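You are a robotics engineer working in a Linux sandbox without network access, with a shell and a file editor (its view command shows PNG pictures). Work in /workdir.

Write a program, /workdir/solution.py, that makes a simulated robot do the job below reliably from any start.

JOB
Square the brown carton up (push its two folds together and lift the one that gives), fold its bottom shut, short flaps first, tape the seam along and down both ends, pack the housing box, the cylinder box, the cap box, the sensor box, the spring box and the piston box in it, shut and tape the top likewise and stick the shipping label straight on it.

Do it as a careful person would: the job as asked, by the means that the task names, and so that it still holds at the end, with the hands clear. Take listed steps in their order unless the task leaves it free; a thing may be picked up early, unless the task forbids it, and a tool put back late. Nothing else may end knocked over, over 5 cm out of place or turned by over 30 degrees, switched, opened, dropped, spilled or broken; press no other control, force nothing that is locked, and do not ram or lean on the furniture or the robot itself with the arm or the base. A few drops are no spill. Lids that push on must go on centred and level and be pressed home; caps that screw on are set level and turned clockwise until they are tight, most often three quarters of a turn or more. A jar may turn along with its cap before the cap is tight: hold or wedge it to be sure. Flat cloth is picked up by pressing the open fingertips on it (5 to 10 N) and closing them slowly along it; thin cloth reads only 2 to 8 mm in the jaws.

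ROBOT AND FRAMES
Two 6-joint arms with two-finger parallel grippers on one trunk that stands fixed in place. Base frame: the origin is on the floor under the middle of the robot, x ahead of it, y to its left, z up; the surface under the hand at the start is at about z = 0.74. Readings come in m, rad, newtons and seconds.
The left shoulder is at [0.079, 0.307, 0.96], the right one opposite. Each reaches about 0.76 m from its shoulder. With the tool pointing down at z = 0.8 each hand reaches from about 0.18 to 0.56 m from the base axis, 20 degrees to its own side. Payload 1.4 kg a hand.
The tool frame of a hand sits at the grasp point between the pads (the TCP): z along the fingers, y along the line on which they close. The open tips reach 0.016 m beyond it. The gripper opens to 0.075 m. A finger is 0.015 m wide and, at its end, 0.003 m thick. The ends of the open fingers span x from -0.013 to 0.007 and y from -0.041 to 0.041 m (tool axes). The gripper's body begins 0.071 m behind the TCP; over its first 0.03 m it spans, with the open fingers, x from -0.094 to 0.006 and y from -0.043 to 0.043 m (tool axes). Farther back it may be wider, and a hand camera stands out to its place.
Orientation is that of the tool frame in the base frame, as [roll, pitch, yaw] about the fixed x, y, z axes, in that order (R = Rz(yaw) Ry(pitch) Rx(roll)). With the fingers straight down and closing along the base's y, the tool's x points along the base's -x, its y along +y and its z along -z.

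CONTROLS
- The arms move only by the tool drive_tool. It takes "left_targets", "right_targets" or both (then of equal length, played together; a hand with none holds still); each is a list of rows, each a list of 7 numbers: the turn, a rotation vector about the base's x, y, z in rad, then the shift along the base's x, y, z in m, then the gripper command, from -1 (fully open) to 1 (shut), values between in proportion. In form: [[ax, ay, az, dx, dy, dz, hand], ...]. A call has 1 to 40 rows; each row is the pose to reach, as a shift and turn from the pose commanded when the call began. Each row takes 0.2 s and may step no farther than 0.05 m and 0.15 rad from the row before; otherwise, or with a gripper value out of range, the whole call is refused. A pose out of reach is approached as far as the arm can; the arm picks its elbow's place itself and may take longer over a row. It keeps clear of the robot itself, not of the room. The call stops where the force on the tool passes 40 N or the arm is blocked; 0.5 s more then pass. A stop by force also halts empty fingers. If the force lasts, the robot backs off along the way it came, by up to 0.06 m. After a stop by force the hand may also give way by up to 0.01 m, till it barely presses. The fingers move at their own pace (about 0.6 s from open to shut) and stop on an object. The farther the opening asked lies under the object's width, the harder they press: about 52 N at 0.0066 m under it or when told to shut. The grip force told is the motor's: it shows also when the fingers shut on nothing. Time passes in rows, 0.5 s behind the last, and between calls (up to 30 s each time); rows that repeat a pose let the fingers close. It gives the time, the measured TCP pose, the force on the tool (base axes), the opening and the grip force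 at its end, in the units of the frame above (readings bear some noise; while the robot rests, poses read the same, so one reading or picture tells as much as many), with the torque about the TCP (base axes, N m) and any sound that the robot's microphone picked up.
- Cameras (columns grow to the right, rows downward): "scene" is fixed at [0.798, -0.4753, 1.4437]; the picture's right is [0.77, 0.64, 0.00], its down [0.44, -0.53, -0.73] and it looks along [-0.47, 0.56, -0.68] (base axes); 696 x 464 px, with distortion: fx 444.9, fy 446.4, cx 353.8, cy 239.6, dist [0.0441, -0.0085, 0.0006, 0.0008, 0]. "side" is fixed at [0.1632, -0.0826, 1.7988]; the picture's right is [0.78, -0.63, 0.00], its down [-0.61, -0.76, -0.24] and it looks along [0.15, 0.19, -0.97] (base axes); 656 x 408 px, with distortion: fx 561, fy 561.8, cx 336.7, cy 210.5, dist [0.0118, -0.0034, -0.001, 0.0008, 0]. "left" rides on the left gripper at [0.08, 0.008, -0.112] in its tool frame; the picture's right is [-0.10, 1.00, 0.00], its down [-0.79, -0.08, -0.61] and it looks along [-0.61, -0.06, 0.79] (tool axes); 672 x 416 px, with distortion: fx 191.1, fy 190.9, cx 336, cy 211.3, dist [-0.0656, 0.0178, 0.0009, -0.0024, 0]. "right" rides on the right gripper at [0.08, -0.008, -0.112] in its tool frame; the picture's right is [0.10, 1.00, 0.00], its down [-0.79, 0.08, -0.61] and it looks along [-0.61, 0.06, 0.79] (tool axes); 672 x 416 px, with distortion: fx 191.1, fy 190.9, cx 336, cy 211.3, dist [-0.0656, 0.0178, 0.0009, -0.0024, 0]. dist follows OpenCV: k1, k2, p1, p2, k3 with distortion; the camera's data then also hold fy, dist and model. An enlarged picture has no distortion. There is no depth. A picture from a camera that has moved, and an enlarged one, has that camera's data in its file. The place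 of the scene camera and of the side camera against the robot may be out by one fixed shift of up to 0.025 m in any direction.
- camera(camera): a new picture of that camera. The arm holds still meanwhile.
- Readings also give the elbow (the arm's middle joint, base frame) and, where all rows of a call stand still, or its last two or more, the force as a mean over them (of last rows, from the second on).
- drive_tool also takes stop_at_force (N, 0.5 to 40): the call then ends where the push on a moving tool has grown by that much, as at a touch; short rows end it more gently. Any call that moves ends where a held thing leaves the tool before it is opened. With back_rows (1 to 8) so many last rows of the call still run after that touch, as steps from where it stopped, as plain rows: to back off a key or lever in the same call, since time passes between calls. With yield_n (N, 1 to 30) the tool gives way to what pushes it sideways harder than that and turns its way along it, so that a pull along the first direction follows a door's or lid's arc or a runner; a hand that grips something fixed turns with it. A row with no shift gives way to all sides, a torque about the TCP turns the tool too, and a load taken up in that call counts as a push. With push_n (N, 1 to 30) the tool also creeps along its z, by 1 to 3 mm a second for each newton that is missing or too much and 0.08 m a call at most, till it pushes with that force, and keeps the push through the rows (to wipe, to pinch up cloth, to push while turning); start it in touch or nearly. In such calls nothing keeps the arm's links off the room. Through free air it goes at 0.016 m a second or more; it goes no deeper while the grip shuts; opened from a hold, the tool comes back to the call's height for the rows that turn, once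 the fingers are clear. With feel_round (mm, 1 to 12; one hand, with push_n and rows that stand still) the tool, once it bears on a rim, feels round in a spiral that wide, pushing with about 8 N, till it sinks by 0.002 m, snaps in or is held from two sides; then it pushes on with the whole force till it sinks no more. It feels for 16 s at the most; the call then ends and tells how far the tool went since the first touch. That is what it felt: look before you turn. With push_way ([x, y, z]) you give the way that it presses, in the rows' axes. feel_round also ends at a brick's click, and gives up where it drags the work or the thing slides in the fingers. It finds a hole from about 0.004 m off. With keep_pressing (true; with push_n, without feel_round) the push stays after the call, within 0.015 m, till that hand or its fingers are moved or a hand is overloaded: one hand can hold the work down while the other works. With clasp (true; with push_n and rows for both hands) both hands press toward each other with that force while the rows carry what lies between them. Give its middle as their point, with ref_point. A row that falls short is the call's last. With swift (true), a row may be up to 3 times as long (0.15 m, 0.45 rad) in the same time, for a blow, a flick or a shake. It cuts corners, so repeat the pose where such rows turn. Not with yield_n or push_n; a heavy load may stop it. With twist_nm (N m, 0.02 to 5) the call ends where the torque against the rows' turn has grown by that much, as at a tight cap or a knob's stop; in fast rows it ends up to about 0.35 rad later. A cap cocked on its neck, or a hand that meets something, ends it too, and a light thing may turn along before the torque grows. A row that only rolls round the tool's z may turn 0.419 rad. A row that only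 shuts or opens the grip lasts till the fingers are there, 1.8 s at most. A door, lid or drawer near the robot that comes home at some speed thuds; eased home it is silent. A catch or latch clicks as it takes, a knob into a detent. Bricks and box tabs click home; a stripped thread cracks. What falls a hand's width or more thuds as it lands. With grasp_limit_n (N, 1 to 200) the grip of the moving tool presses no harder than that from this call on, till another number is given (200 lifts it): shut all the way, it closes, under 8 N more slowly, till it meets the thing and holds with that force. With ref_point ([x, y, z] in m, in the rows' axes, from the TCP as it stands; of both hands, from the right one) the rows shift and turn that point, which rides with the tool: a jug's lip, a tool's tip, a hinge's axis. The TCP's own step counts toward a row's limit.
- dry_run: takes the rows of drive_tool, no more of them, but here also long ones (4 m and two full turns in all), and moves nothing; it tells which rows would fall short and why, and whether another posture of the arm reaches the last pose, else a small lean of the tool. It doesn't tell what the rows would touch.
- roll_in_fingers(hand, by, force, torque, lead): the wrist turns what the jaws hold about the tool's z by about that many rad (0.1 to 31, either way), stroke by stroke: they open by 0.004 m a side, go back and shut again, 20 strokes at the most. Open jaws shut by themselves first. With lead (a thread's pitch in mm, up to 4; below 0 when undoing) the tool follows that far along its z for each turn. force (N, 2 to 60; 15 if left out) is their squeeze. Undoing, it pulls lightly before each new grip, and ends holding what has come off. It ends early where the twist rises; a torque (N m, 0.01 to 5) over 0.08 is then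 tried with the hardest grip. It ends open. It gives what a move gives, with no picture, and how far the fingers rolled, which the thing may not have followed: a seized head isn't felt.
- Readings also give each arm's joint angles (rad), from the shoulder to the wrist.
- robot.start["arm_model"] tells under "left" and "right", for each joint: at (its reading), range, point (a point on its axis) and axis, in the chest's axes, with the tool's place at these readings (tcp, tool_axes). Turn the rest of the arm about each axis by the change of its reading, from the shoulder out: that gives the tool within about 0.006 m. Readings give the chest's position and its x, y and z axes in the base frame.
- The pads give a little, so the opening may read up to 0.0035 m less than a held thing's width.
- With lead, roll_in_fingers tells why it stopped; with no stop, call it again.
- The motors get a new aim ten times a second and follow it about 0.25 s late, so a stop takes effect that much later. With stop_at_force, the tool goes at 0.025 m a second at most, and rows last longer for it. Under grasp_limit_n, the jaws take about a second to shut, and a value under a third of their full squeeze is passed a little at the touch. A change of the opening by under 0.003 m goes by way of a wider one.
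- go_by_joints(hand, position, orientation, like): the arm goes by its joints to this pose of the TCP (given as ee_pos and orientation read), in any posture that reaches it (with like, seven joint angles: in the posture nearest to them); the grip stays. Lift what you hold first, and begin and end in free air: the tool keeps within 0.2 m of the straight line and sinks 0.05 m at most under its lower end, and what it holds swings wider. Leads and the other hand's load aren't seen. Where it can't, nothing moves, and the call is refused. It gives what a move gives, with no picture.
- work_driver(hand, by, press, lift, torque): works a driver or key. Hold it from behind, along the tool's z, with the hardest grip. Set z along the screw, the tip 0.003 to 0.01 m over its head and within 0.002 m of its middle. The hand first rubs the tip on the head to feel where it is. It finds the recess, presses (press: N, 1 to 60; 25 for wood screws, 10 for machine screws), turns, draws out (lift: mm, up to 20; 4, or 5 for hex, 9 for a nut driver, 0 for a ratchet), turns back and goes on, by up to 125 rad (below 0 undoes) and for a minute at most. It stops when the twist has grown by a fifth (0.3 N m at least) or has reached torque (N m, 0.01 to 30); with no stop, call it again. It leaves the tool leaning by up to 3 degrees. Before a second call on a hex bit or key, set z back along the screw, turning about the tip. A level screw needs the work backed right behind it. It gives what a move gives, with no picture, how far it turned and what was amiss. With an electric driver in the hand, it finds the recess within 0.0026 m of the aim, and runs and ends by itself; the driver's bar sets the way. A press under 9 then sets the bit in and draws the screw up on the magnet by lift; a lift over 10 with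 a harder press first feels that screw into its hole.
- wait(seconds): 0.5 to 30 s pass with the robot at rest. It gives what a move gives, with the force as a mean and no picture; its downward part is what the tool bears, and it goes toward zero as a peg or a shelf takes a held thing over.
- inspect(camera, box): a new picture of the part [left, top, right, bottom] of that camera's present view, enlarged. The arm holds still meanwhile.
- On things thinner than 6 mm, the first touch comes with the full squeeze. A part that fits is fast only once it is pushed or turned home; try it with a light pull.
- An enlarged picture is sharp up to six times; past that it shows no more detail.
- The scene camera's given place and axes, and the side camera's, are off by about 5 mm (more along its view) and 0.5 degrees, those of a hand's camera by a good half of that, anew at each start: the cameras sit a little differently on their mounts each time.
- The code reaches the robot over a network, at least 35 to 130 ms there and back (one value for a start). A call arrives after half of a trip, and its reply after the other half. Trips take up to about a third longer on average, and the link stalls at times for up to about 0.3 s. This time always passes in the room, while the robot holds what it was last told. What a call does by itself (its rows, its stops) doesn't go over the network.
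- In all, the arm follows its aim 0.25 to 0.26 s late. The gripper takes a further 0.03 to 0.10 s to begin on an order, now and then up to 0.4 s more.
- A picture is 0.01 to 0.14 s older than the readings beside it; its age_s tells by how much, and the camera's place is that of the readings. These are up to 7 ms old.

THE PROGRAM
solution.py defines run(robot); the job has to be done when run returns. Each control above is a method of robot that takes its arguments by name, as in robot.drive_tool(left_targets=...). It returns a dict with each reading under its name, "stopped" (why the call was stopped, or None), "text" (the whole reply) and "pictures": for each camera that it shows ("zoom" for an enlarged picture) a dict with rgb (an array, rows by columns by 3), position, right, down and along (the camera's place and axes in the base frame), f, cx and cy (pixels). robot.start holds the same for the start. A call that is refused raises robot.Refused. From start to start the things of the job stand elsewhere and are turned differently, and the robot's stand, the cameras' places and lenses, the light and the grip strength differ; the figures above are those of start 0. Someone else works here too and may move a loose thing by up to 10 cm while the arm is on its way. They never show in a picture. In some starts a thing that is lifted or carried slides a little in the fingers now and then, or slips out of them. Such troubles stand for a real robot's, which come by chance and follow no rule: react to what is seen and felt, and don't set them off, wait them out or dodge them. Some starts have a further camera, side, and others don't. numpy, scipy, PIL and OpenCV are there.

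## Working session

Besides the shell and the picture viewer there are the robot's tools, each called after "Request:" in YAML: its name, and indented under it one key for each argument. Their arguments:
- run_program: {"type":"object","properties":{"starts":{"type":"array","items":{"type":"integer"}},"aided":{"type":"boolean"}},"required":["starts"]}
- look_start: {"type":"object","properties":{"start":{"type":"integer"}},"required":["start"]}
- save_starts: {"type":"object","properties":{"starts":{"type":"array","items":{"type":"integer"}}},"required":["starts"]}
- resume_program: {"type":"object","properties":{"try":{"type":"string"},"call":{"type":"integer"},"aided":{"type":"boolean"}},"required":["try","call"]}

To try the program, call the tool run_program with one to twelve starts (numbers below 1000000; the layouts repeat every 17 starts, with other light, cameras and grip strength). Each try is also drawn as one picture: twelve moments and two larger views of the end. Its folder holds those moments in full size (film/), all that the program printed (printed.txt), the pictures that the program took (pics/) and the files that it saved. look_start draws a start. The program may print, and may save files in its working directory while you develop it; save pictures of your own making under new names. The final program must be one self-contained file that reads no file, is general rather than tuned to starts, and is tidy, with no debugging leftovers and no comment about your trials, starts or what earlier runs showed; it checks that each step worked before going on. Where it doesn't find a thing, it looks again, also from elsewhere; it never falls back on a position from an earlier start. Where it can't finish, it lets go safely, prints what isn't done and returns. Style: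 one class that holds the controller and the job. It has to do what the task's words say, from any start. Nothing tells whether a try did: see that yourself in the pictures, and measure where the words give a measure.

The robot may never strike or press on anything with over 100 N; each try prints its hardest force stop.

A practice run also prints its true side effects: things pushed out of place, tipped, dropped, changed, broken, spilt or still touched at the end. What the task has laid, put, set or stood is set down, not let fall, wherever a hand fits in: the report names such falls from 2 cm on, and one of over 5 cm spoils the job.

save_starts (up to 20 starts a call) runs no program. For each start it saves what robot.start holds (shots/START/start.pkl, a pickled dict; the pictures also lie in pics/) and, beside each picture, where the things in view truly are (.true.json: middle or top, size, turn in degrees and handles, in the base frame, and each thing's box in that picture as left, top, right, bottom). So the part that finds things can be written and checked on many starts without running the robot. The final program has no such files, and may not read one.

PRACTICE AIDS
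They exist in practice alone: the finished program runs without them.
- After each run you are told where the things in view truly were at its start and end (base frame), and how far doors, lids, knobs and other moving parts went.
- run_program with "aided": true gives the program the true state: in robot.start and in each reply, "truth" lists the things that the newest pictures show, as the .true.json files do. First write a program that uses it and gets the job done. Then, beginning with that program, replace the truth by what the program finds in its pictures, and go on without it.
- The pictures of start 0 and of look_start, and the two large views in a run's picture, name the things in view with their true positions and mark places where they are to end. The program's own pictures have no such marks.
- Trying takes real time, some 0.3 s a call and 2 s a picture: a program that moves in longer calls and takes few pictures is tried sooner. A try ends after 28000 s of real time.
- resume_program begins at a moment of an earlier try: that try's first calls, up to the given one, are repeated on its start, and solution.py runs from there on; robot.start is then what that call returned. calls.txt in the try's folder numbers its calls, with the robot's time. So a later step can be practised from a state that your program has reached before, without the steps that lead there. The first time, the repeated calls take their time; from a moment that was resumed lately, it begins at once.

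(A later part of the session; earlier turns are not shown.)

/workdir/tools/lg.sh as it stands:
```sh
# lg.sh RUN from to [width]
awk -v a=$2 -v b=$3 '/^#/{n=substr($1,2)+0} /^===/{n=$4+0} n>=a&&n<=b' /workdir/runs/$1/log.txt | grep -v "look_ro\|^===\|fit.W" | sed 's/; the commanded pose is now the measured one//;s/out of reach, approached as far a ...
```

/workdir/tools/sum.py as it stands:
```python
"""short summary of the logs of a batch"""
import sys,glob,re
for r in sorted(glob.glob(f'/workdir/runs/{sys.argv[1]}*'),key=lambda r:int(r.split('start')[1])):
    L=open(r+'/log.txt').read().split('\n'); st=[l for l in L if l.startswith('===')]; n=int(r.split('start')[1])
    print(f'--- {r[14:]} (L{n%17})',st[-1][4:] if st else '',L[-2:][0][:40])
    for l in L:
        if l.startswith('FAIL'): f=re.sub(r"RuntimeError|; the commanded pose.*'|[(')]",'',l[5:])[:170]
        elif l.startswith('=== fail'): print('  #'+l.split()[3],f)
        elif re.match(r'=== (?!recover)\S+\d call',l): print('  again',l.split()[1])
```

Request:
run_program:
  starts: [136,137,121,124,125,129,150,157]
  aided: true

```text
start 136: the program ran to its end; ended at 1668 s after 563 calls; force stops 0; side effects: none; picture: runs/101_start136/film.png
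truly, at the start (base frame, m): brown carton middle [0.281, 0.073, 0.742], turned -26.0 degrees; housing box middle [0.398, 0.46, 0.763], turned -86.0 degrees; brown carton inside top [0.263, 0.038, 0.818], turned -26.0 degrees; cylinder box middle [0.402, 0.33, 0.765], turned -91.0 degrees; cap box middle [0.318, 0.458, 0.766], turned -89.0 degrees; sensor box middle [0.322, 0.328, 0.761], turned -85.0 degrees; spring box middle [0.245, 0.455, 0.762], turned -84.0 degrees; piston box middle [0.249, 0.325, 0.763], turned -90.0 degrees; shipping label middle [0.441, -0.294, 0.815], turned -120.0 degrees; brown carton left wall middle [0.25, 0.089, 0.748], turned to 2.0 degrees (shut 90.0, open 0.0); brown carton left bottom flap middle [0.214, 0.017, 0.748], turned to 0.0 degrees (shut 90.0, open 0.0); brown carton front bottom flap middle [0.244, -0.002, 0.742], turned to 0.0 degrees (shut 90.0, open 0.0); brown carton left top flap middle [0.285, 0.161, 0.748], turned to 0.0 degrees (shut 90.0, open 0.0); brown carton front top flap middle [0.318, 0.149, 0.742], turned to 0.0 degrees (shut 90.0, open 0.0); order board middle [0.315, 0.389, 0.744], turned -88.0 degrees; brown carton back wall middle [0.415, 0.007, 0.751], turned to 178.0 degrees (shut 90.0, open 0.0)
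truly, at the end (base frame, m): brown carton middle [0.473, -0.016, 0.787], turned -47.0 degrees; housing box middle [0.477, -0.091, 0.762], turned 130.0 degrees; brown carton inside top [0.417, -0.068, 0.748], turned -47.0 degrees; cylinder box middle [0.433, -0.13, 0.764], turned -45.0 degrees; cap box middle [0.37, -0.06, 0.765], turned -52.0 degrees; sensor box middle [0.415, -0.026, 0.76], turned -48.0 degrees; spring box middle [0.4, -0.099, 0.796], turned -46.0 degrees; piston box middle [0.44, -0.054, 0.791], turned -48.0 degrees; shipping label middle [0.441, -0.294, 0.815], turned -120.0 degrees; red tape gun middle [0.243, -0.438, 0.769], turned -83.0 degrees; order board middle [0.315, 0.39, 0.744], turned -88.0 degrees; label feeder middle [0.464, -0.307, 0.777], turned -120.0 degrees; brown carton back top flap middle [0.386, -0.103, 0.856], turned to 52.8 degrees (shut 90.0, open 0.0); brown carton back wall middle [0.364, -0.124, 0.787], turned to 91.6 degrees (shut 90.0, open 0.0); hose plug middle [0.498, 0.442, 0.746], turned 90.0 degrees; brown carton right top flap middle [0.468, -0.124, 0.83], turned to 88.3 degrees (shut 90.0, open 0.0)
truly, parts that move: brown carton left wall turns from 90 (shut) to 0 (open) degrees: 2 at the start, 2 to 90.2 on the way, 88.4 at the end; brown carton left bottom flap turns from 90 (shut) to 0 (open) degrees: 0 at the start, -0.8 to 171.8 on the way, 89.7 at the end; brown carton front bottom flap turns from 90 (shut) to 0 (open) degrees: 0 at the start, 0 to 90.9 on the way, 90 at the end; brown carton left top flap turns from 90 (shut) to 0 (open) degrees: 0 at the start, 0 to 105.6 on the way, 88.3 at the end; brown carton front top flap turns from 90 (shut) to 0 (open) degrees: 0 at the start, -1.3 to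 90.3 on the way, 52.9 at the end; brown carton back wall turns from 90 (shut) to 0 (open) degrees: 178 at the start, 53.3 to 178 on the way, 91.6 at the end; brown carton back bottom flap turns from 90 (shut) to 0 (open) degrees: 0 at the start, -0.8 to 90.6 on the way, 90 at the end; brown carton right bottom flap turns from 90 (shut) to 0 (open) degrees: -0 at the start, -0.4 to 171.7 on the way, 89.7 at the end

start 137: the program ran to its end; ended at 1457 s after 423 calls; force stops 0; side effects: none; picture: runs/101_start137/film.png
truly, at the start (base frame, m): brown carton middle [0.486, 0.012, 0.742], turned -82.0 degrees; housing box middle [0.51, 0.253, 0.763], turned 175.0 degrees; brown carton inside top [0.447, 0.006, 0.818], turned -82.0 degrees; cylinder box middle [0.381, 0.269, 0.765], turned 170.0 degrees; cap box middle [0.52, 0.332, 0.766], turned 172.0 degrees; sensor box middle [0.391, 0.349, 0.761], turned 176.0 degrees; spring box middle [0.529, 0.405, 0.762], turned 177.0 degrees; piston box middle [0.4, 0.421, 0.763], turned 171.0 degrees; shipping label middle [0.592, -0.372, 0.815], turned -75.0 degrees; brown carton front bottom flap middle [0.403, 0.0, 0.742], turned to 0.0 degrees (shut 90.0, open 0.0); brown carton left bottom flap middle [0.402, 0.035, 0.748], turned to 0.0 degrees (shut 90.0, open 0.0); brown carton back bottom flap middle [0.425, -0.148, 0.751], turned to 0.0 degrees (shut 90.0, open 0.0); order board middle [0.453, 0.346, 0.744], turned 173.0 degrees; brown carton right bottom flap middle [0.433, -0.182, 0.744], turned to -0.0 degrees (shut 90.0, open 0.0); brown carton left wall middle [0.481, 0.047, 0.748], turned to 2.0 degrees (shut 90.0, open 0.0); brown carton back wall middle [0.507, -0.136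, 0.751], turned to 178.0 degrees (shut 90.0, open 0.0)
truly, at the end (base frame, m): brown carton middle [0.476, 0.005, 0.787], turned -39.0 degrees; housing box middle [0.491, -0.068, 0.762], turned 135.0 degrees; cylinder box middle [0.452, -0.118, 0.764], turned 144.0 degrees; cap box middle [0.377, -0.058, 0.765], turned 140.0 degrees; spring box middle [0.413, -0.088, 0.796], turned 143.0 degrees; piston box middle [0.448, -0.038, 0.791], turned 138.0 degrees; shipping label middle [0.406, -0.082, 0.835], turned -130.0 degrees; red tape gun middle [0.384, -0.493, 0.769], turned -78.0 degrees; order board middle [0.453, 0.346, 0.744], turned 173.0 degrees; brown carton back wall middle [0.383, -0.117, 0.787], turned to 91.4 degrees (shut 90.0, open 0.0); brown carton back top flap middle [0.407, -0.087, 0.833], turned to 90.1 degrees (shut 90.0, open 0.0); brown carton right top flap middle [0.486, -0.103, 0.829], turned to 89.9 degrees (shut 90.0, open 0.0); brown carton back bottom flap middle [0.407, -0.087, 0.742], turned to 90.0 degrees (shut 90.0, open 0.0); brown carton left top flap middle [0.372, -0.01, 0.829], turned to 89.9 degrees (shut 90.0, open 0.0); brown carton right wall middle [0.517, -0.126, 0.787], turned to 88.6 degrees (shut 90.0, open 0.0); brown carton left wall middle [0.342, 0.014, 0.787], turned to 88.6 degrees (shut 90.0, open 0.0)
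truly, parts that move: brown carton front bottom flap turns from 90 (shut) to 0 (open) degrees: 0 at the start, -1.5 to 90.8 on the way, 90 at the end; brown carton left bottom flap turns from 90 (shut) to 0 (open) degrees: 0 at the start, -0.1 to 170.8 on the way, 89.7 at the end; brown carton back bottom flap turns from 90 (shut) to 0 (open) degrees: 0 at the start, -1.5 to 90.7 on the way, 90 at the end; brown carton right bottom flap turns from 90 (shut) to 0 (open) degrees: -0 at the start, -0 to 172 on the way, 89.7 at the end; brown carton left wall turns from 90 (shut) to 0 (open) degrees: 2 at the start, 2 to 90.4 on the way, 88.6 at the end; brown carton back wall turns from 90 (shut) to 0 (open) degrees: 178 at the start, 52 to 178 on the way, 91.4 at the end; brown carton right wall turns from 90 (shut) to 0 (open) degrees: 2 at the start, 2 to 128 on the way, 88.6 at the end; brown carton right top flap turns from 90 (shut) to 0 (open) degrees: -0 at the start, -0 to 101.4 on the way, 89.9 at the end

start 121: the program ran to its end; ended at 771 s after 177 calls; force stops 1, the hardest at 40 N; side effects: none; picture: runs/101_start121/film.png
truly, at the start (base frame, m): brown carton middle [0.302, -0.127, 0.742], turned -128.0 degrees; housing box middle [0.389, 0.109, 0.763], turned 47.0 degrees; brown carton inside top [0.271, -0.103, 0.818], turned -128.0 degrees; cylinder box middle [0.481, 0.201, 0.765], turned 42.0 degrees; cap box middle [0.445, 0.053, 0.766], turned 44.0 degrees; sensor box middle [0.537, 0.144, 0.761], turned 48.0 degrees; spring box middle [0.496, 0.001, 0.762], turned 49.0 degrees; piston box middle [0.589, 0.092, 0.763], turned 43.0 degrees; shipping label middle [0.139, -0.533, 0.815], turned -150.0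 degrees; brown carton left top flap middle [0.386, -0.149, 0.748], turned to 0.0 degrees (shut 90.0, open 0.0); brown carton front top flap middle [0.368, -0.179, 0.742], turned to 0.0 degrees (shut 90.0, open 0.0); brown carton left wall middle [0.323, -0.1, 0.748], turned to 2.0 degrees (shut 90.0, open 0.0); brown carton back top flap middle [0.276, -0.297, 0.751], turned to 0.0 degrees (shut 90.0, open 0.0); brown carton back wall middle [0.21, -0.246, 0.751], turned to 178.0 degrees (shut 90.0, open 0.0); brown carton left bottom flap middle [0.26, -0.051, 0.748], turned to 0.0 degrees (shut 90.0, open 0.0); brown carton front bottom flap middle [0.236, -0.076, 0.742], turned to 0.0 degrees (shut 90.0, open 0.0)
truly, at the end (base frame, m): brown carton middle [0.33, -0.267, 0.742], turned -110.0 degrees; housing box middle [0.389, 0.109, 0.763], turned 47.0 degrees; brown carton inside top [0.293, -0.253, 0.818], turned -110.0 degrees; cylinder box middle [0.481, 0.201, 0.765], turned 42.0 degrees; cap box middle [0.445, 0.053, 0.766], turned 44.0 degrees; sensor box middle [0.537, 0.144, 0.761], turned 48.0 degrees; spring box middle [0.496, 0.001, 0.762], turned 49.0 degrees; piston box middle [0.589, 0.092, 0.763], turned 43.0 degrees; shipping label middle [0.138, -0.536, 0.815], turned -150.0 degrees; brown carton back wall middle [0.278, -0.408, 0.751], turned to 178.0 degrees (shut 90.0, open 0.0); brown carton back bottom flap middle [0.2, -0.379, 0.751], turned to 0.0 degrees (shut 90.0, open 0.0); brown carton right wall middle [0.266, -0.441, 0.744], turned to 2.0 degrees (shut 90.0, open 0.0); brown carton back top flap middle [0.357, -0.437, 0.752], turned to -1.3 degrees (shut 90.0, open 0.0); brown carton front bottom flap middle [0.252, -0.238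, 0.742], turned to 0.1 degrees (shut 90.0, open 0.0); brown carton right top flap middle [0.341, -0.468, 0.744], turned to 0.0 degrees (shut 90.0, open 0.0); brown carton left bottom flap middle [0.268, -0.206, 0.748], turned to 0.0 degrees (shut 90.0, open 0.0)
truly, parts that move: brown carton left top flap turns from 90 (shut) to 0 (open) degrees: 0 at the start, 0 to 0 on the way, 0 at the end; brown carton front top flap turns from 90 (shut) to 0 (open) degrees: 0 at the start, 0 to 0.1 on the way, 0.1 at the end; brown carton left wall turns from 90 (shut) to 0 (open) degrees: 2 at the start, 2 to 2 on the way, 2 at the end; brown carton back top flap turns from 90 (shut) to 0 (open) degrees: 0 at the start, -1.4 to 0 on the way, -1.3 at the end; brown carton back wall turns from 90 (shut) to 0 (open) degrees: 178 at the start, 178 to 178 on the way, 178 at the end; brown carton left bottom flap turns from 90 (shut) to 0 (open) degrees: 0 at the start, 0 to 0 on the way, 0 at the end; brown carton front bottom flap turns from 90 (shut) to 0 (open) degrees: 0 at the start, 0 to 0.1 on the way, 0.1 at the end; brown carton back bottom flap turns from 90 (shut) to 0 (open) degrees: 0 at the start, 0 to 0 on the way, 0 at the end

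start 124: the program ran to its end; ended at 1552 s after 592 calls; force stops 0; side effects: none; picture: runs/101_start124/film.png
truly, at the start (base frame, m): housing box middle [0.559, 0.381, 0.763], turned -103.0 degrees; brown carton inside top [0.429, 0.017, 0.818], turned -93.0 degrees; cylinder box middle [0.526, 0.255, 0.765], turned -108.0 degrees; cap box middle [0.482, 0.401, 0.766], turned -106.0 degrees; sensor box middle [0.449, 0.275, 0.761], turned -102.0 degrees; spring box middle [0.411, 0.42, 0.762], turned -101.0 degrees; piston box middle [0.378, 0.294, 0.763], turned -107.0 degrees; shipping label middle [0.593, -0.413, 0.815], turned -107.0 degrees; order board middle [0.459, 0.337, 0.744], turned -105.0 degrees; brown carton back bottom flap middle [0.376, -0.13, 0.751], turned to 0.0 degrees (shut 90.0, open 0.0); brown carton front bottom flap middle [0.385, 0.019, 0.742], turned to 0.0 degrees (shut 90.0, open 0.0); brown carton left bottom flap middle [0.391, 0.054, 0.748], turned to 0.0 degrees (shut 90.0, open 0.0); brown carton right bottom flap middle [0.378, -0.166, 0.744], turned to -0.0 degrees (shut 90.0, open 0.0); brown carton back wall middle [0.459, -0.135, 0.751], turned to 178.0 degrees (shut 90.0, open 0.0); brown carton left wall middle [0.47, 0.049, 0.748], turned to 2.0 degrees (shut 90.0, open 0.0); brown carton right wall middle [0.457, -0.171, 0.744], turned to 2.0 degrees (shut 90.0, open 0.0)
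truly, at the end (base frame, m): brown carton middle [0.472, -0.008, 0.787], turned -40.0 degrees; housing box middle [0.487, -0.081, 0.762], turned 134.0 degrees; brown carton inside top [0.422, -0.067, 0.748], turned -40.0 degrees; cylinder box middle [0.446, -0.125, 0.764], turned 145.0 degrees; cap box middle [0.374, -0.065, 0.765], turned -43.0 degrees; sensor box middle [0.419, -0.025, 0.76], turned -43.0 degrees; spring box middle [0.409, -0.098, 0.796], turned 140.0 degrees; piston box middle [0.445, -0.048, 0.791], turned -43.0 degrees; shipping label middle [0.399, -0.095, 0.835], turned -132.0 degrees; red tape gun middle [0.433, -0.463, 0.769], turned -75.0 degrees; order board middle [0.459, 0.337, 0.744], turned -105.0 degrees; brown carton back wall middle [0.376, -0.128, 0.787], turned to 92.0 degrees (shut 90.0, open 0.0); brown carton back top flap middle [0.401, -0.099, 0.833], turned to 89.9 degrees (shut 90.0, open 0.0); brown carton right top flap middle [0.479, -0.117, 0.829], turned to 89.9 degrees (shut 90.0, open 0.0); brown carton back bottom flap middle [0.401, -0.099, 0.742], turned to 90.0 degrees (shut 90.0, open 0.0); brown carton right wall middle [0.509, -0.141, 0.787], turned to 88.0 degrees (shut 90.0, open 0.0)
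truly, parts that move: brown carton back bottom flap turns from 90 (shut) to 0 (open) degrees: 0 at the start, -1.1 to 90.5 on the way, 90 at the end; brown carton front bottom flap turns from 90 (shut) to 0 (open) degrees: 0 at the start, 0 to 90.7 on the way, 90 at the end; brown carton left bottom flap turns from 90 (shut) to 0 (open) degrees: 0 at the start, -0.1 to 172 on the way, 89.7 at the end; brown carton right bottom flap turns from 90 (shut) to 0 (open) degrees: -0 at the start, -0 to 166.6 on the way, 89.9 at the end; brown carton back wall turns from 90 (shut) to 0 (open) degrees: 178 at the start, 52.3 to 178 on the way, 92 at the end; brown carton left wall turns from 90 (shut) to 0 (open) degrees: 2 at the start, 2 to 90.4 on the way, 88 at the end; brown carton right wall turns from 90 (shut) to 0 (open) degrees: 2 at the start, 2 to 127.7 on the way, 88 at the end; brown carton front top flap turns from 90 (shut) to 0 (open) degrees: 0 at the start, -1.3 to 90.3 on the way, 90.2 at the end

start 125: the program ran to its end; ended at 1621 s after 515 calls; force stops 0; side effects: none; picture: runs/101_start125/film.png
truly, at the start (base frame, m): housing box middle [0.507, 0.343, 0.763], turned -89.0 degrees; brown carton inside top [0.449, -0.066, 0.818], turned -93.0 degrees; cylinder box middle [0.505, 0.213, 0.765], turned -94.0 degrees; cap box middle [0.427, 0.344, 0.766], turned -92.0 degrees; sensor box middle [0.425, 0.214, 0.761], turned -88.0 degrees; spring box middle [0.354, 0.345, 0.762], turned -87.0 degrees; piston box middle [0.352, 0.215, 0.763], turned -93.0 degrees; shipping label middle [0.562, -0.453, 0.815], turned -98.0 degrees; order board middle [0.421, 0.276, 0.744], turned -91.0 degrees; brown carton left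 bottom flap middle [0.411, -0.029, 0.748], turned to 0.0 degrees (shut 90.0, open 0.0); brown carton front bottom flap middle [0.405, -0.063, 0.742], turned to 0.0 degrees (shut 90.0, open 0.0); brown carton back bottom flap middle [0.396, -0.213, 0.751], turned to 0.0 degrees (shut 90.0, open 0.0); brown carton left wall middle [0.49, -0.033, 0.748], turned to 2.0 degrees (shut 90.0, open 0.0); hose plug middle [0.598, 0.292, 0.746], turned 90.0 degrees; brown carton back wall middle [0.48, -0.218, 0.751], turned to 178.0 degrees (shut 90.0, open 0.0); hose plug middle [0.598, 0.328, 0.746], turned -90.0 degrees
truly, at the end (base frame, m): brown carton middle [0.482, -0.004, 0.787], turned -39.0 degrees; housing box middle [0.498, -0.08, 0.762], turned 136.0 degrees; brown carton inside top [0.433, -0.063, 0.748], turned -39.0 degrees; cylinder box middle [0.454, -0.122, 0.764], turned -39.0 degrees; cap box middle [0.383, -0.061, 0.765], turned -44.0 degrees; sensor box middle [0.427, -0.025, 0.76], turned 139.0 degrees; spring box middle [0.418, -0.094, 0.796], turned 140.0 degrees; piston box middle [0.454, -0.045, 0.79], turned 138.0 degrees; shipping label middle [0.408, -0.092, 0.835], turned -130.0 degrees; order board middle [0.421, 0.276, 0.744], turned -91.0 degrees; red tape gun middle [0.383, -0.517, 0.769], turned -107.0 degrees; brown carton back wall middle [0.386, -0.124, 0.787], turned to 90.8 degrees (shut 90.0, open 0.0); brown carton back top flap middle [0.41, -0.094, 0.833], turned to 90.1 degrees (shut 90.0, open 0.0); brown carton right top flap middle [0.491, -0.111, 0.829], turned to 89.9 degrees (shut 90.0, open 0.0); brown carton back bottom flap middle [0.41, -0.094, 0.742], turned to 90.0 degrees (shut 90.0, open 0.0); brown carton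 left top flap middle [0.377, -0.017, 0.829], turned to 89.9 degrees (shut 90.0, open 0.0)
truly, parts that move: brown carton left bottom flap turns from 90 (shut) to 0 (open) degrees: 0 at the start, -0.2 to 171.7 on the way, 89.7 at the end; brown carton front bottom flap turns from 90 (shut) to 0 (open) degrees: 0 at the start, 0 to 90.8 on the way, 90 at the end; brown carton back bottom flap turns from 90 (shut) to 0 (open) degrees: 0 at the start, -1.1 to 90.7 on the way, 90 at the end; brown carton left wall turns from 90 (shut) to 0 (open) degrees: 2 at the start, 2 to 91.3 on the way, 89.2 at the end; brown carton back wall turns from 90 (shut) to 0 (open) degrees: 178 at the start, 53.5 to 178 on the way, 90.8 at the end; brown carton right wall turns from 90 (shut) to 0 (open) degrees: 2 at the start, 2 to 126.5 on the way, 89.2 at the end; brown carton left top flap turns from 90 (shut) to 0 (open) degrees: 0 at the start, -1.5 to 122.6 on the way, 89.9 at the end; brown carton front top flap turns from 90 (shut) to 0 (open) degrees: 0 at the start, -1.5 to 90.3 on the way, 90.2 at the end

start 129: the program ran to its end; ended at 1475 s after 444 calls; force stops 0; side effects: none; picture: runs/101_start129/film.png
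truly, at the start (base frame, m): brown carton middle [0.342, 0.166, 0.742], turned -91.0 degrees; housing box middle [0.381, 0.54, 0.763], turned -89.0 degrees; brown carton inside top [0.303, 0.167, 0.818], turned -91.0 degrees; cylinder box middle [0.379, 0.41, 0.765], turned -94.0 degrees; cap box middle [0.301, 0.542, 0.766], turned -92.0 degrees; sensor box middle [0.299, 0.412, 0.761], turned -88.0 degrees; spring box middle [0.228, 0.543, 0.762], turned -87.0 degrees; piston box middle [0.226, 0.413, 0.763], turned -93.0 degrees; shipping label middle [0.48, -0.303, 0.815], turned -110.0 degrees; brown carton back bottom flap middle [0.255, 0.018, 0.751], turned to 0.0 degrees (shut 90.0, open 0.0); brown carton back wall middle [0.339, 0.016, 0.751], turned to 178.0 degrees (shut 90.0, open 0.0); brown carton back top flap middle [0.423, 0.014, 0.751], turned to 0.0 degrees (shut 90.0, open 0.0); brown carton front bottom flap middle [0.259, 0.168, 0.742], turned to 0.1 degrees (shut 90.0, open 0.0); order board middle [0.295, 0.474, 0.744], turned -91.0 degrees; brown carton left bottom flap middle [0.263, 0.203, 0.748], turned to 0.0 degrees (shut 90.0, open 0.0); brown carton left wall middle [0.343, 0.201, 0.748], turned to 2.0 degrees (shut 90.0, open 0.0)
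truly, at the end (base frame, m): brown carton middle [0.469, -0.044, 0.787], turned -45.0 degrees; housing box middle [0.474, -0.117, 0.762], turned 133.0 degrees; cylinder box middle [0.434, -0.162, 0.764], turned 134.0 degrees; cap box middle [0.372, -0.098, 0.765], turned -46.0 degrees; sensor box middle [0.409, -0.051, 0.76], turned -47.0 degrees; spring box middle [0.388, -0.125, 0.796], turned 137.0 degrees; piston box middle [0.432, -0.082, 0.791], turned 133.0 degrees; shipping label middle [0.392, -0.12, 0.835], turned -135.0 degrees; red tape gun middle [0.307, -0.345, 0.769], turned -68.0 degrees; order board middle [0.295, 0.474, 0.744], turned -91.0 degrees; brown carton back wall middle [0.362, -0.155, 0.787], turned to 91.8 degrees (shut 90.0, open 0.0); brown carton back top flap middle [0.389, -0.128, 0.833], turned to 89.9 degrees (shut 90.0, open 0.0); label feeder middle [0.504, -0.312, 0.777], turned -110.0 degrees; brown carton right top flap middle [0.466, -0.152, 0.829], turned to 89.9 degrees (shut 90.0, open 0.0); hose plug middle [0.498, -0.422, 0.746], turned -90.0 degrees; hose plug middle [0.498, -0.458, 0.746], turned 90.0 degrees
truly, parts that move: brown carton back bottom flap turns from 90 (shut) to 0 (open) degrees: 0 at the start, -1 to 90.5 on the way, 90 at the end; brown carton back wall turns from 90 (shut) to 0 (open) degrees: 178 at the start, 59.1 to 178 on the way, 91.8 at the end; brown carton back top flap turns from 90 (shut) to 0 (open) degrees: 0 at the start, -6.4 to 90.3 on the way, 89.9 at the end; brown carton front bottom flap turns from 90 (shut) to 0 (open) degrees: 0.1 at the start, 0.1 to 90.7 on the way, 90 at the end; brown carton left bottom flap turns from 90 (shut) to 0 (open) degrees: 0 at the start,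 -0.4 to 171.5 on the way, 89.7 at the end; brown carton left wall turns from 90 (shut) to 0 (open) degrees: 2 at the start, 2 to 120.9 on the way, 88.2 at the end; brown carton front top flap turns from 90 (shut) to 0 (open) degrees: 0.1 at the start, -1 to 90.3 on the way, 90.2 at the end; brown carton right wall turns from 90 (shut) to 0 (open) degrees: 2 at the start, 2 to 120.9 on the way, 88.2 at the end

start 150: the program ran to its end; ended at 1818 s after 583 calls; force stops 0; side effects: none; picture: runs/101_start150/film.png
truly, at the start (base frame, m): brown carton middle [0.475, 0.023, 0.742], turned -62.0 degrees; housing box middle [0.355, 0.239, 0.763], turned 96.0 degrees; brown carton inside top [0.44, 0.004, 0.818], turned -62.0 degrees; cylinder box middle [0.345, 0.369, 0.765], turned 91.0 degrees; cap box middle [0.435, 0.245, 0.766], turned 93.0 degrees; sensor box middle [0.425, 0.375, 0.761], turned 97.0 degrees; spring box middle [0.508, 0.251, 0.762], turned 98.0 degrees; piston box middle [0.498, 0.38, 0.763], turned 92.0 degrees; shipping label middle [0.636, -0.411, 0.815], turned -91.0 degrees; brown carton front bottom flap middle [0.401, -0.017, 0.742], turned to 0.0 degrees (shut 90.0, open 0.0); brown carton left bottom flap middle [0.388, 0.016, 0.748], turned to 0.0 degrees (shut 90.0, open 0.0); brown carton back bottom flap middle [0.472, -0.149, 0.751], turned to 0.0 degrees (shut 90.0, open 0.0); brown carton left wall middle [0.458, 0.054, 0.748], turned to 2.0 degrees (shut 90.0, open 0.0); brown carton right bottom flap middle [0.492, -0.178, 0.744], turned to -0.0 degrees (shut 90.0, open 0.0); order board middle [0.435, 0.313, 0.744], turned 94.0 degrees; brown carton back wall middle [0.546, -0.109, 0.751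], turned to 178.0 degrees (shut 90.0, open 0.0)
truly, at the end (base frame, m): brown carton middle [0.477, -0.016, 0.787], turned -42.0 degrees; housing box middle [0.489, -0.085, 0.762], turned 136.0 degrees; brown carton inside top [0.425, -0.073, 0.748], turned -42.0 degrees; cap box middle [0.378, -0.07, 0.765], turned -42.0 degrees; sensor box middle [0.42, -0.032, 0.76], turned -43.0 degrees; spring box middle [0.407, -0.102, 0.796], turned 139.0 degrees; piston box middle [0.446, -0.055, 0.791], turned 137.0 degrees; shipping label middle [0.401, -0.097, 0.835], turned -132.0 degrees; red tape gun middle [0.426, -0.414, 0.769], turned -94.0 degrees; order board middle [0.435, 0.313, 0.744], turned 94.0 degrees; brown carton back wall middle [0.376, -0.133, 0.787], turned to 91.5 degrees (shut 90.0, open 0.0); brown carton back top flap middle [0.402, -0.104, 0.833], turned to 89.9 degrees (shut 90.0, open 0.0); brown carton right top flap middle [0.48, -0.125, 0.829], turned to 89.9 degrees (shut 90.0, open 0.0); brown carton back bottom flap middle [0.402, -0.104, 0.742], turned to 90.0 degrees (shut 90.0, open 0.0); brown carton right wall middle [0.509, -0.15, 0.787], turned to 88.5 degrees (shut 90.0, open 0.0); brown carton left top flap middle [0.372, -0.024, 0.829], turned to 89.9 degrees (shut 90.0, open 0.0)
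truly, parts that move: brown carton front bottom flap turns from 90 (shut) to 0 (open) degrees: 0 at the start, -1.3 to 90.7 on the way, 90 at the end; brown carton left bottom flap turns from 90 (shut) to 0 (open) degrees: 0 at the start, -0.4 to 170.2 on the way, 89.7 at the end; brown carton back bottom flap turns from 90 (shut) to 0 (open) degrees: 0 at the start, -1.4 to 90.5 on the way, 90 at the end; brown carton left wall turns from 90 (shut) to 0 (open) degrees: 2 at the start, 2 to 91.4 on the way, 88.5 at the end; brown carton right bottom flap turns from 90 (shut) to 0 (open) degrees: -0 at the start, -0 to 167.3 on the way, 89.7 at the end; brown carton back wall turns from 90 (shut) to 0 (open) degrees: 178 at the start, 55.4 to 178 on the way, 91.5 at the end; brown carton left top flap turns from 90 (shut) to 0 (open) degrees: 0 at the start, -1.2 to 109.6 on the way, 89.9 at the end; brown carton front top flap turns from 90 (shut) to 0 (open) degrees: 0 at the start, -0.9 to 90.3 on the way, 90.2 at the end

start 157: the program ran to its end; ended at 1949 s after 627 calls; force stops 1, the hardest at 40 N; side effects: none; picture: runs/101_start157/film.png
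truly, at the start (base frame, m): brown carton middle [0.368, -0.034, 0.742], turned -101.0 degrees; housing box middle [0.45, 0.333, 0.763], turned -92.0 degrees; brown carton inside top [0.329, -0.026, 0.818], turned -101.0 degrees; cylinder box middle [0.441, 0.203, 0.765], turned -97.0 degrees; cap box middle [0.37, 0.338, 0.766], turned -95.0 degrees; sensor box middle [0.361, 0.208, 0.761], turned -91.0 degrees; spring box middle [0.297, 0.343, 0.762], turned -90.0 degrees; piston box middle [0.289, 0.213, 0.763], turned -96.0 degrees; shipping label middle [0.506, -0.466, 0.815], turned -106.0 degrees; brown carton front bottom flap middle [0.286, -0.017, 0.742], turned to 0.0 degrees (shut 90.0, open 0.0); brown carton left bottom flap middle [0.297, 0.016, 0.748], turned to 0.0 degrees (shut 90.0, open 0.0); brown carton back bottom flap middle [0.256, -0.164, 0.751], turned to 0.0 degrees (shut 90.0, open 0.0); order board middle [0.361, 0.27, 0.744], turned -94.0 degrees; brown carton left wall middle [0.375, 0.001, 0.748], turned to 2.0 degrees (shut 90.0, open 0.0); brown carton back wall middle [0.338, -0.181, 0.751], turned to 178.0 degrees (shut 90.0, open 0.0); brown carton right bottom flap middle [0.253, -0.199, 0.744], turned to -0.0 degrees (shut 90.0, open 0.0)
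truly, at the end (base frame, m): brown carton middle [0.482, -0.051, 0.787], turned -44.0 degrees; cylinder box middle [0.446, -0.163, 0.764], turned -40.0 degrees; sensor box middle [0.425, -0.065, 0.76], turned 136.0 degrees; piston box middle [0.451, -0.089, 0.791], turned 132.0 degrees; shipping label middle [0.404, -0.135, 0.835], turned -134.0 degrees; order board middle [0.361, 0.271, 0.744], turned -94.0 degrees; red tape gun middle [0.369, -0.485, 0.769], turned -82.0 degrees; brown carton back wall middle [0.378, -0.165, 0.787], turned to 91.9 degrees (shut 90.0, open 0.0); brown carton back top flap middle [0.405, -0.138, 0.833], turned to 89.8 degrees (shut 90.0, open 0.0); brown carton right top flap middle [0.482, -0.16, 0.829], turned to 89.9 degrees (shut 90.0, open 0.0); brown carton left top flap middle [0.378, -0.056, 0.829], turned to 89.9 degrees (shut 90.0, open 0.0); brown carton back bottom flap middle [0.405, -0.138, 0.742], turned to 90.0 degrees (shut 90.0, open 0.0); brown carton right wall middle [0.51, -0.186, 0.787], turned to 88.1 degrees (shut 90.0, open 0.0); label feeder middle [0.531, -0.473, 0.777], turned -106.0 degrees; brown carton front top flap middle [0.455, -0.079, 0.833], turned to 90.2 degrees (shut 90.0, open 0.0); hose plug middle [0.548, 0.378, 0.746], turned -90.0 degrees
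truly, parts that move: brown carton front bottom flap turns from 90 (shut) to 0 (open) degrees: 0 at the start, -1.5 to 90.8 on the way, 90 at the end; brown carton left bottom flap turns from 90 (shut) to 0 (open) degrees: 0 at the start, -0.8 to 171.3 on the way, 89.7 at the end; brown carton back bottom flap turns from 90 (shut) to 0 (open) degrees: 0 at the start, -2.1 to 90.6 on the way, 90 at the end; brown carton left wall turns from 90 (shut) to 0 (open) degrees: 2 at the start, 2 to 91 on the way, 88.1 at the end; brown carton back wall turns from 90 (shut) to 0 (open) degrees: 178 at the start, 55.2 to 178 on the way, 91.9 at the end; brown carton right bottom flap turns from 90 (shut) to 0 (open) degrees: -0 at the start, -0 to 172 on the way, 89.7 at the end; brown carton right wall turns from 90 (shut) to 0 (open) degrees: 2 at the start, 2 to 124.8 on the way, 88.1 at the end; brown carton left top flap turns from 90 (shut) to 0 (open) degrees: 0 at the start, 0 to 125.3 on the way, 89.9 at the end
```

```bash
cd /workdir; python3 tools/sum.py 101 | cut -c1-170; for s in 136 124; do grep "tilt" runs/101_start$s/log.txt | grep "rip\|snap" | sed 's/ax\[[^]]*\]//' | awk 'NR<=18' | cut -c1-90; echo; done
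```

```text
--- 101_start121 (L2) park-left-right call 175 t=771 real=888 cpu=191 END ['square the carton up']
  #67 square_up there is no room to work square_up:1950 begin:1913 steps_for:1905
  #106 square_up stopped in row 6 right hand: the force on the tool passed its limit at 40 N the readings are from after the stop square_up:1952 move:1409 drive:46 drive1
  #133 square_up a fingertip slipped off its fold square_up:1959
  #146 square_up there is no room to work square_up:1950 begin:1913 steps_for:1905
  #158 square_up there is no room to work square_up:1950 begin:1913 steps_for:1905
--- 101_start124 (L5) park-left-right call 590 t=1552 real=1830 cpu=242 END []
  #261 pack-cap the left hand does not hold what it should pack:2193 take:2055 move:14 move:1413
--- 101_start125 (L6) park-left-right call 513 t=1621 real=1789 cpu=218 END []
  #158 seal-bottom stopped in row 10 right hand: the held thing left the tool seal:2112 take:2055 move:1409 drive:46
  #289 pack-housing the left hand does not get down to where it should pack:2196 move:1413 check:1426
--- 101_start129 (L10) park-left-right call 443 t=1475 real=1704 cpu=233 END []
--- 101_start136 (L0) park-left-right call 561 t=1668 real=1947 cpu=276 END ['shut and tape the top']
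  #293 pack-sensor the left hand does not hold what it should pack:2193 take:2055 move:14 move:1413
  #420 seal-top the right hand cannot reach where it should seal:2112 take:2055 move:14 move:1409
  #451 seal-top the right hand cannot reach where it should seal:2112 take:2055 move:14 move:1409
  #484 seal-top the right hand cannot reach where it should seal:2112 take:2055 move:14 move:1409
  #516 seal-top the right hand cannot reach where it should seal:2112 take:2055 move:14 move:1409
  #549 seal-top the right hand cannot reach where it should seal:2112 take:2055 move:14 move:1409
--- 101_start137 (L1) park-left-right call 422 t=1456 real=1622 cpu=208 END []
--- 101_start150 (L14) park-left-right call 581 t=1818 real=2150 cpu=298 END []
  #249 pack-housing the left hand does not hold what it should pack:2193 take:2055 move:1413 check:1423
  #275 pack-housing the housing is not where it was pack:2193 take:2039
--- 101_start157 (L4) park-left-right call 625 t=1949 real=2315 cpu=328 END []
  #216 seal-bottom the right hand cannot reach where it should seal:2115 tape:2140 move:1409 drive:46
  #296 lay_down stopped in row 3 right hand: the force on the tool passed its limit at 40 N the readings are from after the stop lay_down:1995 perform:1926 see:1869 appro
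  #524 seal-top the right hand does not hold what it should seal:2112 take:2055 move:1413 check:1423

#414 rip tilt90  aim[134 3 -52] is[123 2 -54] true-est[3 2 -2]
#425 rip tilt89  aim[125 3 -47] is[113 3 -50] true-est[5 2 -1]
#426 snap, rip tilt89  aim[124 3 -42] is[113 3 -44] true-est[5 2 -2]
#428 rip tilt90  aim[124 3 -32] is[113 3 -33] true-est[5 3 -2]
#431 rip tilt89  aim[124 3 -17] is[114 4 -17] true-est[5 2 -2]
#446 rip tilt83  aim[73 3 10] is[78 3 11] true-est[3 3 1]
#449 rip tilt80  aim[52 3 10] is[59 2 10] true-est[2 4 2]
#452 rip tilt78  aim[35 3 11] is[40 1 10] true-est[2 4 3]
#475 rip tilt75  aim[18 5 10] is[24 3 10] true-est[2 4 2]
#478 rip tilt70  aim[-1 4 9] is[2 3 9] true-est[2 4 3]
#480 rip tilt67  aim[-14 4 9] is[-12 3 9] true-est[2 5 2]
#483 rip tilt62  aim[-34 3 10] is[-34 2 9] true-est[1 4 3]
#486 rip tilt57  aim[-53 3 10] is[-50 1 9] true-est[1 4 3]
#489 rip tilt51  aim[-72 3 10] is[-69 1 9] true-est[1 4 2]
#492 rip tilt47  aim[-89 3 11] is[-87 0 8] true-est[1 3 2]
#504 rip tilt44  aim[-110 3 11] is[-107 2 11] true-est[-1 4 1]
#515 rip tilt42  aim[-124 3 -9] is[-127 4 -11] true-est[-5 4 -1]
#522 rip tilt40  aim[-125 3 -23] is[-121 2 -23] true-est[-6 4 -1]
```

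```bash
cd /workdir; grep "gun\[" runs/101_start136/log.txt | grep "take\|put_gun" | cut -c1-260 | head -12; sh tools/lg.sh 101_start136 412 421 260 | grep -v fit; echo; sh tools/lg.sh 101_start157 196 217 260 | grep "plan\|#21[3-7]"; sh tools/lg.sh 101_start157 286 298 200; echo; sh tools/lg.sh 101_start125 280 291 160; sh tools/lg.sh 101_start150 245 300 160 | grep -v fit
```

```text
#157 take R op21.8 gun[238 -438 770 -90 1]
#158 take RF[0 -1 -6] op21.8 gun[238 -439 840 -90 2]
#185 put_gun RF[-2 3 6] op21.7 gun[240 -436 770 -89 2]
#186 put_gun Re[4 0 1] gun[243 -438 769 -83 0]
#414 approac Re[-2 2 -4]  !! right hand (row 1: the arm would meet the robot's body; short by 0.005 m and 0.105 rad)
#420 take Re[-2 5 66]  !! right hand (row 1: the arm would meet the robot's body; short by 0.035 m and 0.087 rad)
FAIL seal-top RuntimeError('the right hand cannot reach where it should') seal:2112 take:2055 move:14 move:1409
#421 let_go L R ltf=88 ftf=53 ktf=53

#213 tape Re[9 -28 10]F[-5 4 -2] op22.0 
#216 tape Re[-1 -20 -101]F[0 -5 -7] op22.0 Le[0 3 -29]F[-3 0 13]  !! right hand (row 1: the arm would meet the other arm; short by 0.034 m and 0.017 rad)
#291 perform LF[-4 6 1] R 
#292 perform LF[-1 6 1] 
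#293 perform Le[5 -3 6]F[-5 4 -3] Re[-5 3 -1] carton[454 -97 952 -43 154]
#294 perform L RF[-9 2 0] carton[457 -89 895 -45 180] rbf=95 lbf=94
#296 approac Re[159 24 -149]F[-7 2 -4]  !! stopped in row 3 (right hand): the force on the tool passed its limit at 40 N (the readings are from after the stop)
FAIL lay_down RuntimeError('stopped in row 3 (right hand): the force on the tool passed its limit at 40 N (the readings are from after the stop)') lay_down:1995 perform:1926 see:1869 approach:1900
#297 let_go L Re[2 -1 15]F[5 1 0] 
   fit4 0.60 [460 -90 -45] c91 [1 -1 2 1] err[0 0 0 -1]
   fit4 0.55 [432 -119 -45] c89 [81 98 95 100] err[-27 -30 42 0]

#281 take L op44.9 
#282 take L op44.9 housing[507 343 835 -89 0]
#283 approac L op45.1 housing[437 -34 923 141 29] cylinder[504 189 765 -109 0]
   grasp [6 0 2] [0 -1 0]
#285 approac L op45.1 housing[440 -38 926 141 28]
   fit3 0.81 [400 -10 -40] c91 [0 -1 3 1] err[-1 -2 0 0]
#289 pack Le[-2 4 19]F[-1 -1 7] op44.7 carton[471 35 787 -41 90] rbf=90
FAIL pack-housing RuntimeError('the left hand does not get down to where it should') pack:2196 move:1413 check:1426
#290 let_go L op44.7 R carton[466 40 787 -41 90] ltf=-2
#291 park LF[4 0 3] op44.7 housing[338 355 997 177 11]
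#249 take Le[-2 0 -3] op29.4 housing[351 257 771 97 90]
FAIL pack-housing RuntimeError('the left hand does not hold what it should') pack:2193 take:2055 move:1413 check:1423
#250 let_go L R 
   plan stowing stowing stowing stowing stowing stowing towing. m12 [423 71 -3] 5s
#263 perform L op2.5 
#264 perform L carton[410 146 787 -3 90] lbf=92
   plan taking_ m0  0s
#272 approac L rbf=91
FAIL pack-housing RuntimeError('the housing is not where it was') pack:2193 take:2039
#276 let_go L R 
```

```bash
cd /tmp/w; cat /workdir/tools/why.py; grep -n "def taking(" -A12 /workdir/src/e_moves.py; grep -n "def taking_gun" -A14 /workdir/src/e_moves.py; python3 /workdir/tools/why.py 101_start136 | cut -c1-330 | head -8;  python3 /workdir/tools/why.py 101_start157 | cut -c1-330
```

```text
"""why did the last drive call of a run fall short"""
import sys; sys.path.insert(0,'/workdir/tools')
from views import *
last=None
for n,c,a,r in records('/workdir/runs/'+sys.argv[1]):
    if c=='drive_tool' and ('out of reach' in r['text'] or r['stopped']):
        print(n,[l[:500] for l in r['text'].split('\n') if 'out of reach' in l or 'stopped in' in l],[len(v) for v in a.values() if isinstance(v,list)],*[f3(r[h+'_joint angles'],2) for h in HANDS])
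330:def taking(hand, held, width, opening):
331-    """Steps that take up a thing of this width; `held` is the aim that holds it where it lies."""
332-    empty = held._replace(load=NO_LOAD._replace(squeeze=held.load.squeeze), opening=opening)
333-    return [Step(**{hand: aim}, **how) for aim, how in (
334-        (shifted(empty, 0.07 * Z), {}), (empty, {"pace": 0.012, "hold": 1}),
335-        (empty._replace(opening=0), {"hold": 6, "grips": width}), (shifted(held, 0.006 * Z), {"pace": 0.005}),
336-        (shifted(held, 0.07 * Z), {"pace": 0.015, "grips": width}))]
337-
338-
339-def taking_gun(grasp=GUN_GRASP):
340-    return Recipe(partial(taking, "right", holding(GUN_LOAD, grasp, *resting_gun("gun")), 0.022),
341-                  [(0.044, 0.058, 0.06)])
342-
339:def taking_gun(grasp=GUN_GRASP):
340-    return Recipe(partial(taking, "right", holding(GUN_LOAD, grasp, *resting_gun("gun")), 0.022),
341-                  [(0.044, 0.058, 0.06)])
342-
343-
344-def handle_grasps(stance):
345-    """Ways to hold the handle of a gun that rests in this stance."""
346-    return [(vec(x, -0.0175, 0), resting_gun(stance)[1].T @ leaning(along, 0, way * X))
347-            for x, along, way in ((-0.05, 20, 1), (-0.05, 0, 1), (-0.065, -20, 1), (-0.08, 30, -1), (-0.095, 8, -1))]
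348-
349-
350-def fetching_gun(stance, grasp):
351-    """Takes up a gun that has fallen; it lines up with the leaning fingers as it rises."""
352-    def steps(lean):
353-        pos, rot = resting_gun(stance)
413 ["right hand out of reach, approached as far as the arm can: row 11 (row 11: the arm would meet the robot's body; short by 0.003 m and 0.07 rad)"] [12] [0.80 0.48 0.00 1.78 0.37 1.51 -0.01] [0.15 -0.06 0.00 2.68 0.64 2.04 -1.49]
414 ["right hand out of reach, approached as far as the arm can: row 1 (row 1: the arm would meet the robot's body; short by 0.005 m and 0.105 rad)"] [1] [0.80 0.48 0.00 1.78 0.37 1.51 -0.01] [0.15 -0.06 0.00 2.68 0.63 2.04 -1.49]
417 ["right hand out of reach, approached as far as the arm can: row 1 (row 1: the arm would meet the robot's body; short by 0.008 m and 0.087 rad)"] [15] [0.80 0.48 0.00 1.78 0.37 1.51 -0.01] [0.15 -0.06 0.00 2.68 0.63 2.04 -1.49]
418 ["right hand out of reach, approached as far as the arm can: row 1 (row 1: the arm would meet the robot's body; short by 0.014 m and 0.087 rad)"] [14] [0.80 0.48 0.00 1.78 0.37 1.51 -0.01] [0.15 -0.06 0.00 2.68 0.63 2.04 -1.49]
419 ["right hand out of reach, approached as far as the arm can: row 1 (row 1: the arm would meet the robot's body; short by 0.024 m and 0.087 rad)"] [13] [0.80 0.48 0.00 1.78 0.37 1.51 -0.01] [0.15 -0.06 0.00 2.68 0.63 2.04 -1.49]
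420 ["right hand out of reach, approached as far as the arm can: row 1 (row 1: the arm would meet the robot's body; short by 0.035 m and 0.087 rad)"] [12] [0.80 0.48 0.00 1.78 0.37 1.51 -0.01] [0.15 -0.06 0.00 2.68 0.63 2.04 -1.49]
446 ["right hand out of reach, approached as far as the arm can: row 12 (row 12: the arm would meet the robot's body; short by 0.006 m and 0.105 rad)"] [12] [0.80 0.48 0.00 1.76 0.43 1.51 -0.00] [0.15 -0.04 0.00 2.69 0.62 2.05 -1.50]
449 ["right hand out of reach, approached as far as the arm can: row 2 (row 2: the arm would meet the robot's body; short by 0.012 m and 0.052 rad)"] [15] [0.80 0.48 0.00 1.76 0.43 1.51 -0.00] [0.15 -0.04 0.00 2.69 0.62 2.05 -1.50]
214 ['right hand out of reach, approached as far as the arm can: row 28 (row 28: the arm would meet the other arm; short by 0.01 m and 0.0 rad)'] [40, 40] [0.48 1.05 0.00 0.77 1.15 0.58 -0.05] [1.33 -0.02 0.00 1.91 0.28 2.32 -0.11]
215 ['right hand out of reach, approached as far as the arm can: row 1 (row 1: the arm would meet the other arm; short by 0.021 m and 0.017 rad)'] [12, 12] [0.48 1.05 0.00 0.77 1.15 0.58 -0.05] [1.33 -0.02 0.00 1.91 0.28 2.32 -0.11]
216 ['right hand out of reach, approached as far as the arm can: row 1 (row 1: the arm would meet the other arm; short by 0.034 m and 0.017 rad)'] [11, 11] [0.48 1.05 0.00 0.77 1.15 0.58 -0.05] [1.33 -0.02 0.00 1.91 0.28 2.32 -0.11]
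217 ['right hand out of reach, approached as far as the arm can: row 1 (row 1: the arm would meet the other arm; short by 0.019 m and 0.07 rad)'] [15, 15] [0.48 1.05 0.00 0.75 1.17 0.57 -0.06] [1.33 -0.02 0.00 1.91 0.28 2.32 -0.11]
218 ['right hand out of reach, approached as far as the arm can: row 1 (row 1: the arm would meet the other arm; short by 0.014 m and 0.035 rad)'] [14, 14] [0.48 1.03 0.00 0.79 1.13 0.57 -0.04] [1.33 -0.02 0.00 1.91 0.27 2.32 -0.11]
296 ['stopped in row 3 (right hand): the force on the tool passed its limit at 40 N (the readings are from after the stop); the commanded pose is now the measured one'] [28] [0.07 0.53 0.00 1.52 0.89 0.68 0.83] [-0.05 1.19 0.00 0.45 1.30 0.61 -0.61]
```

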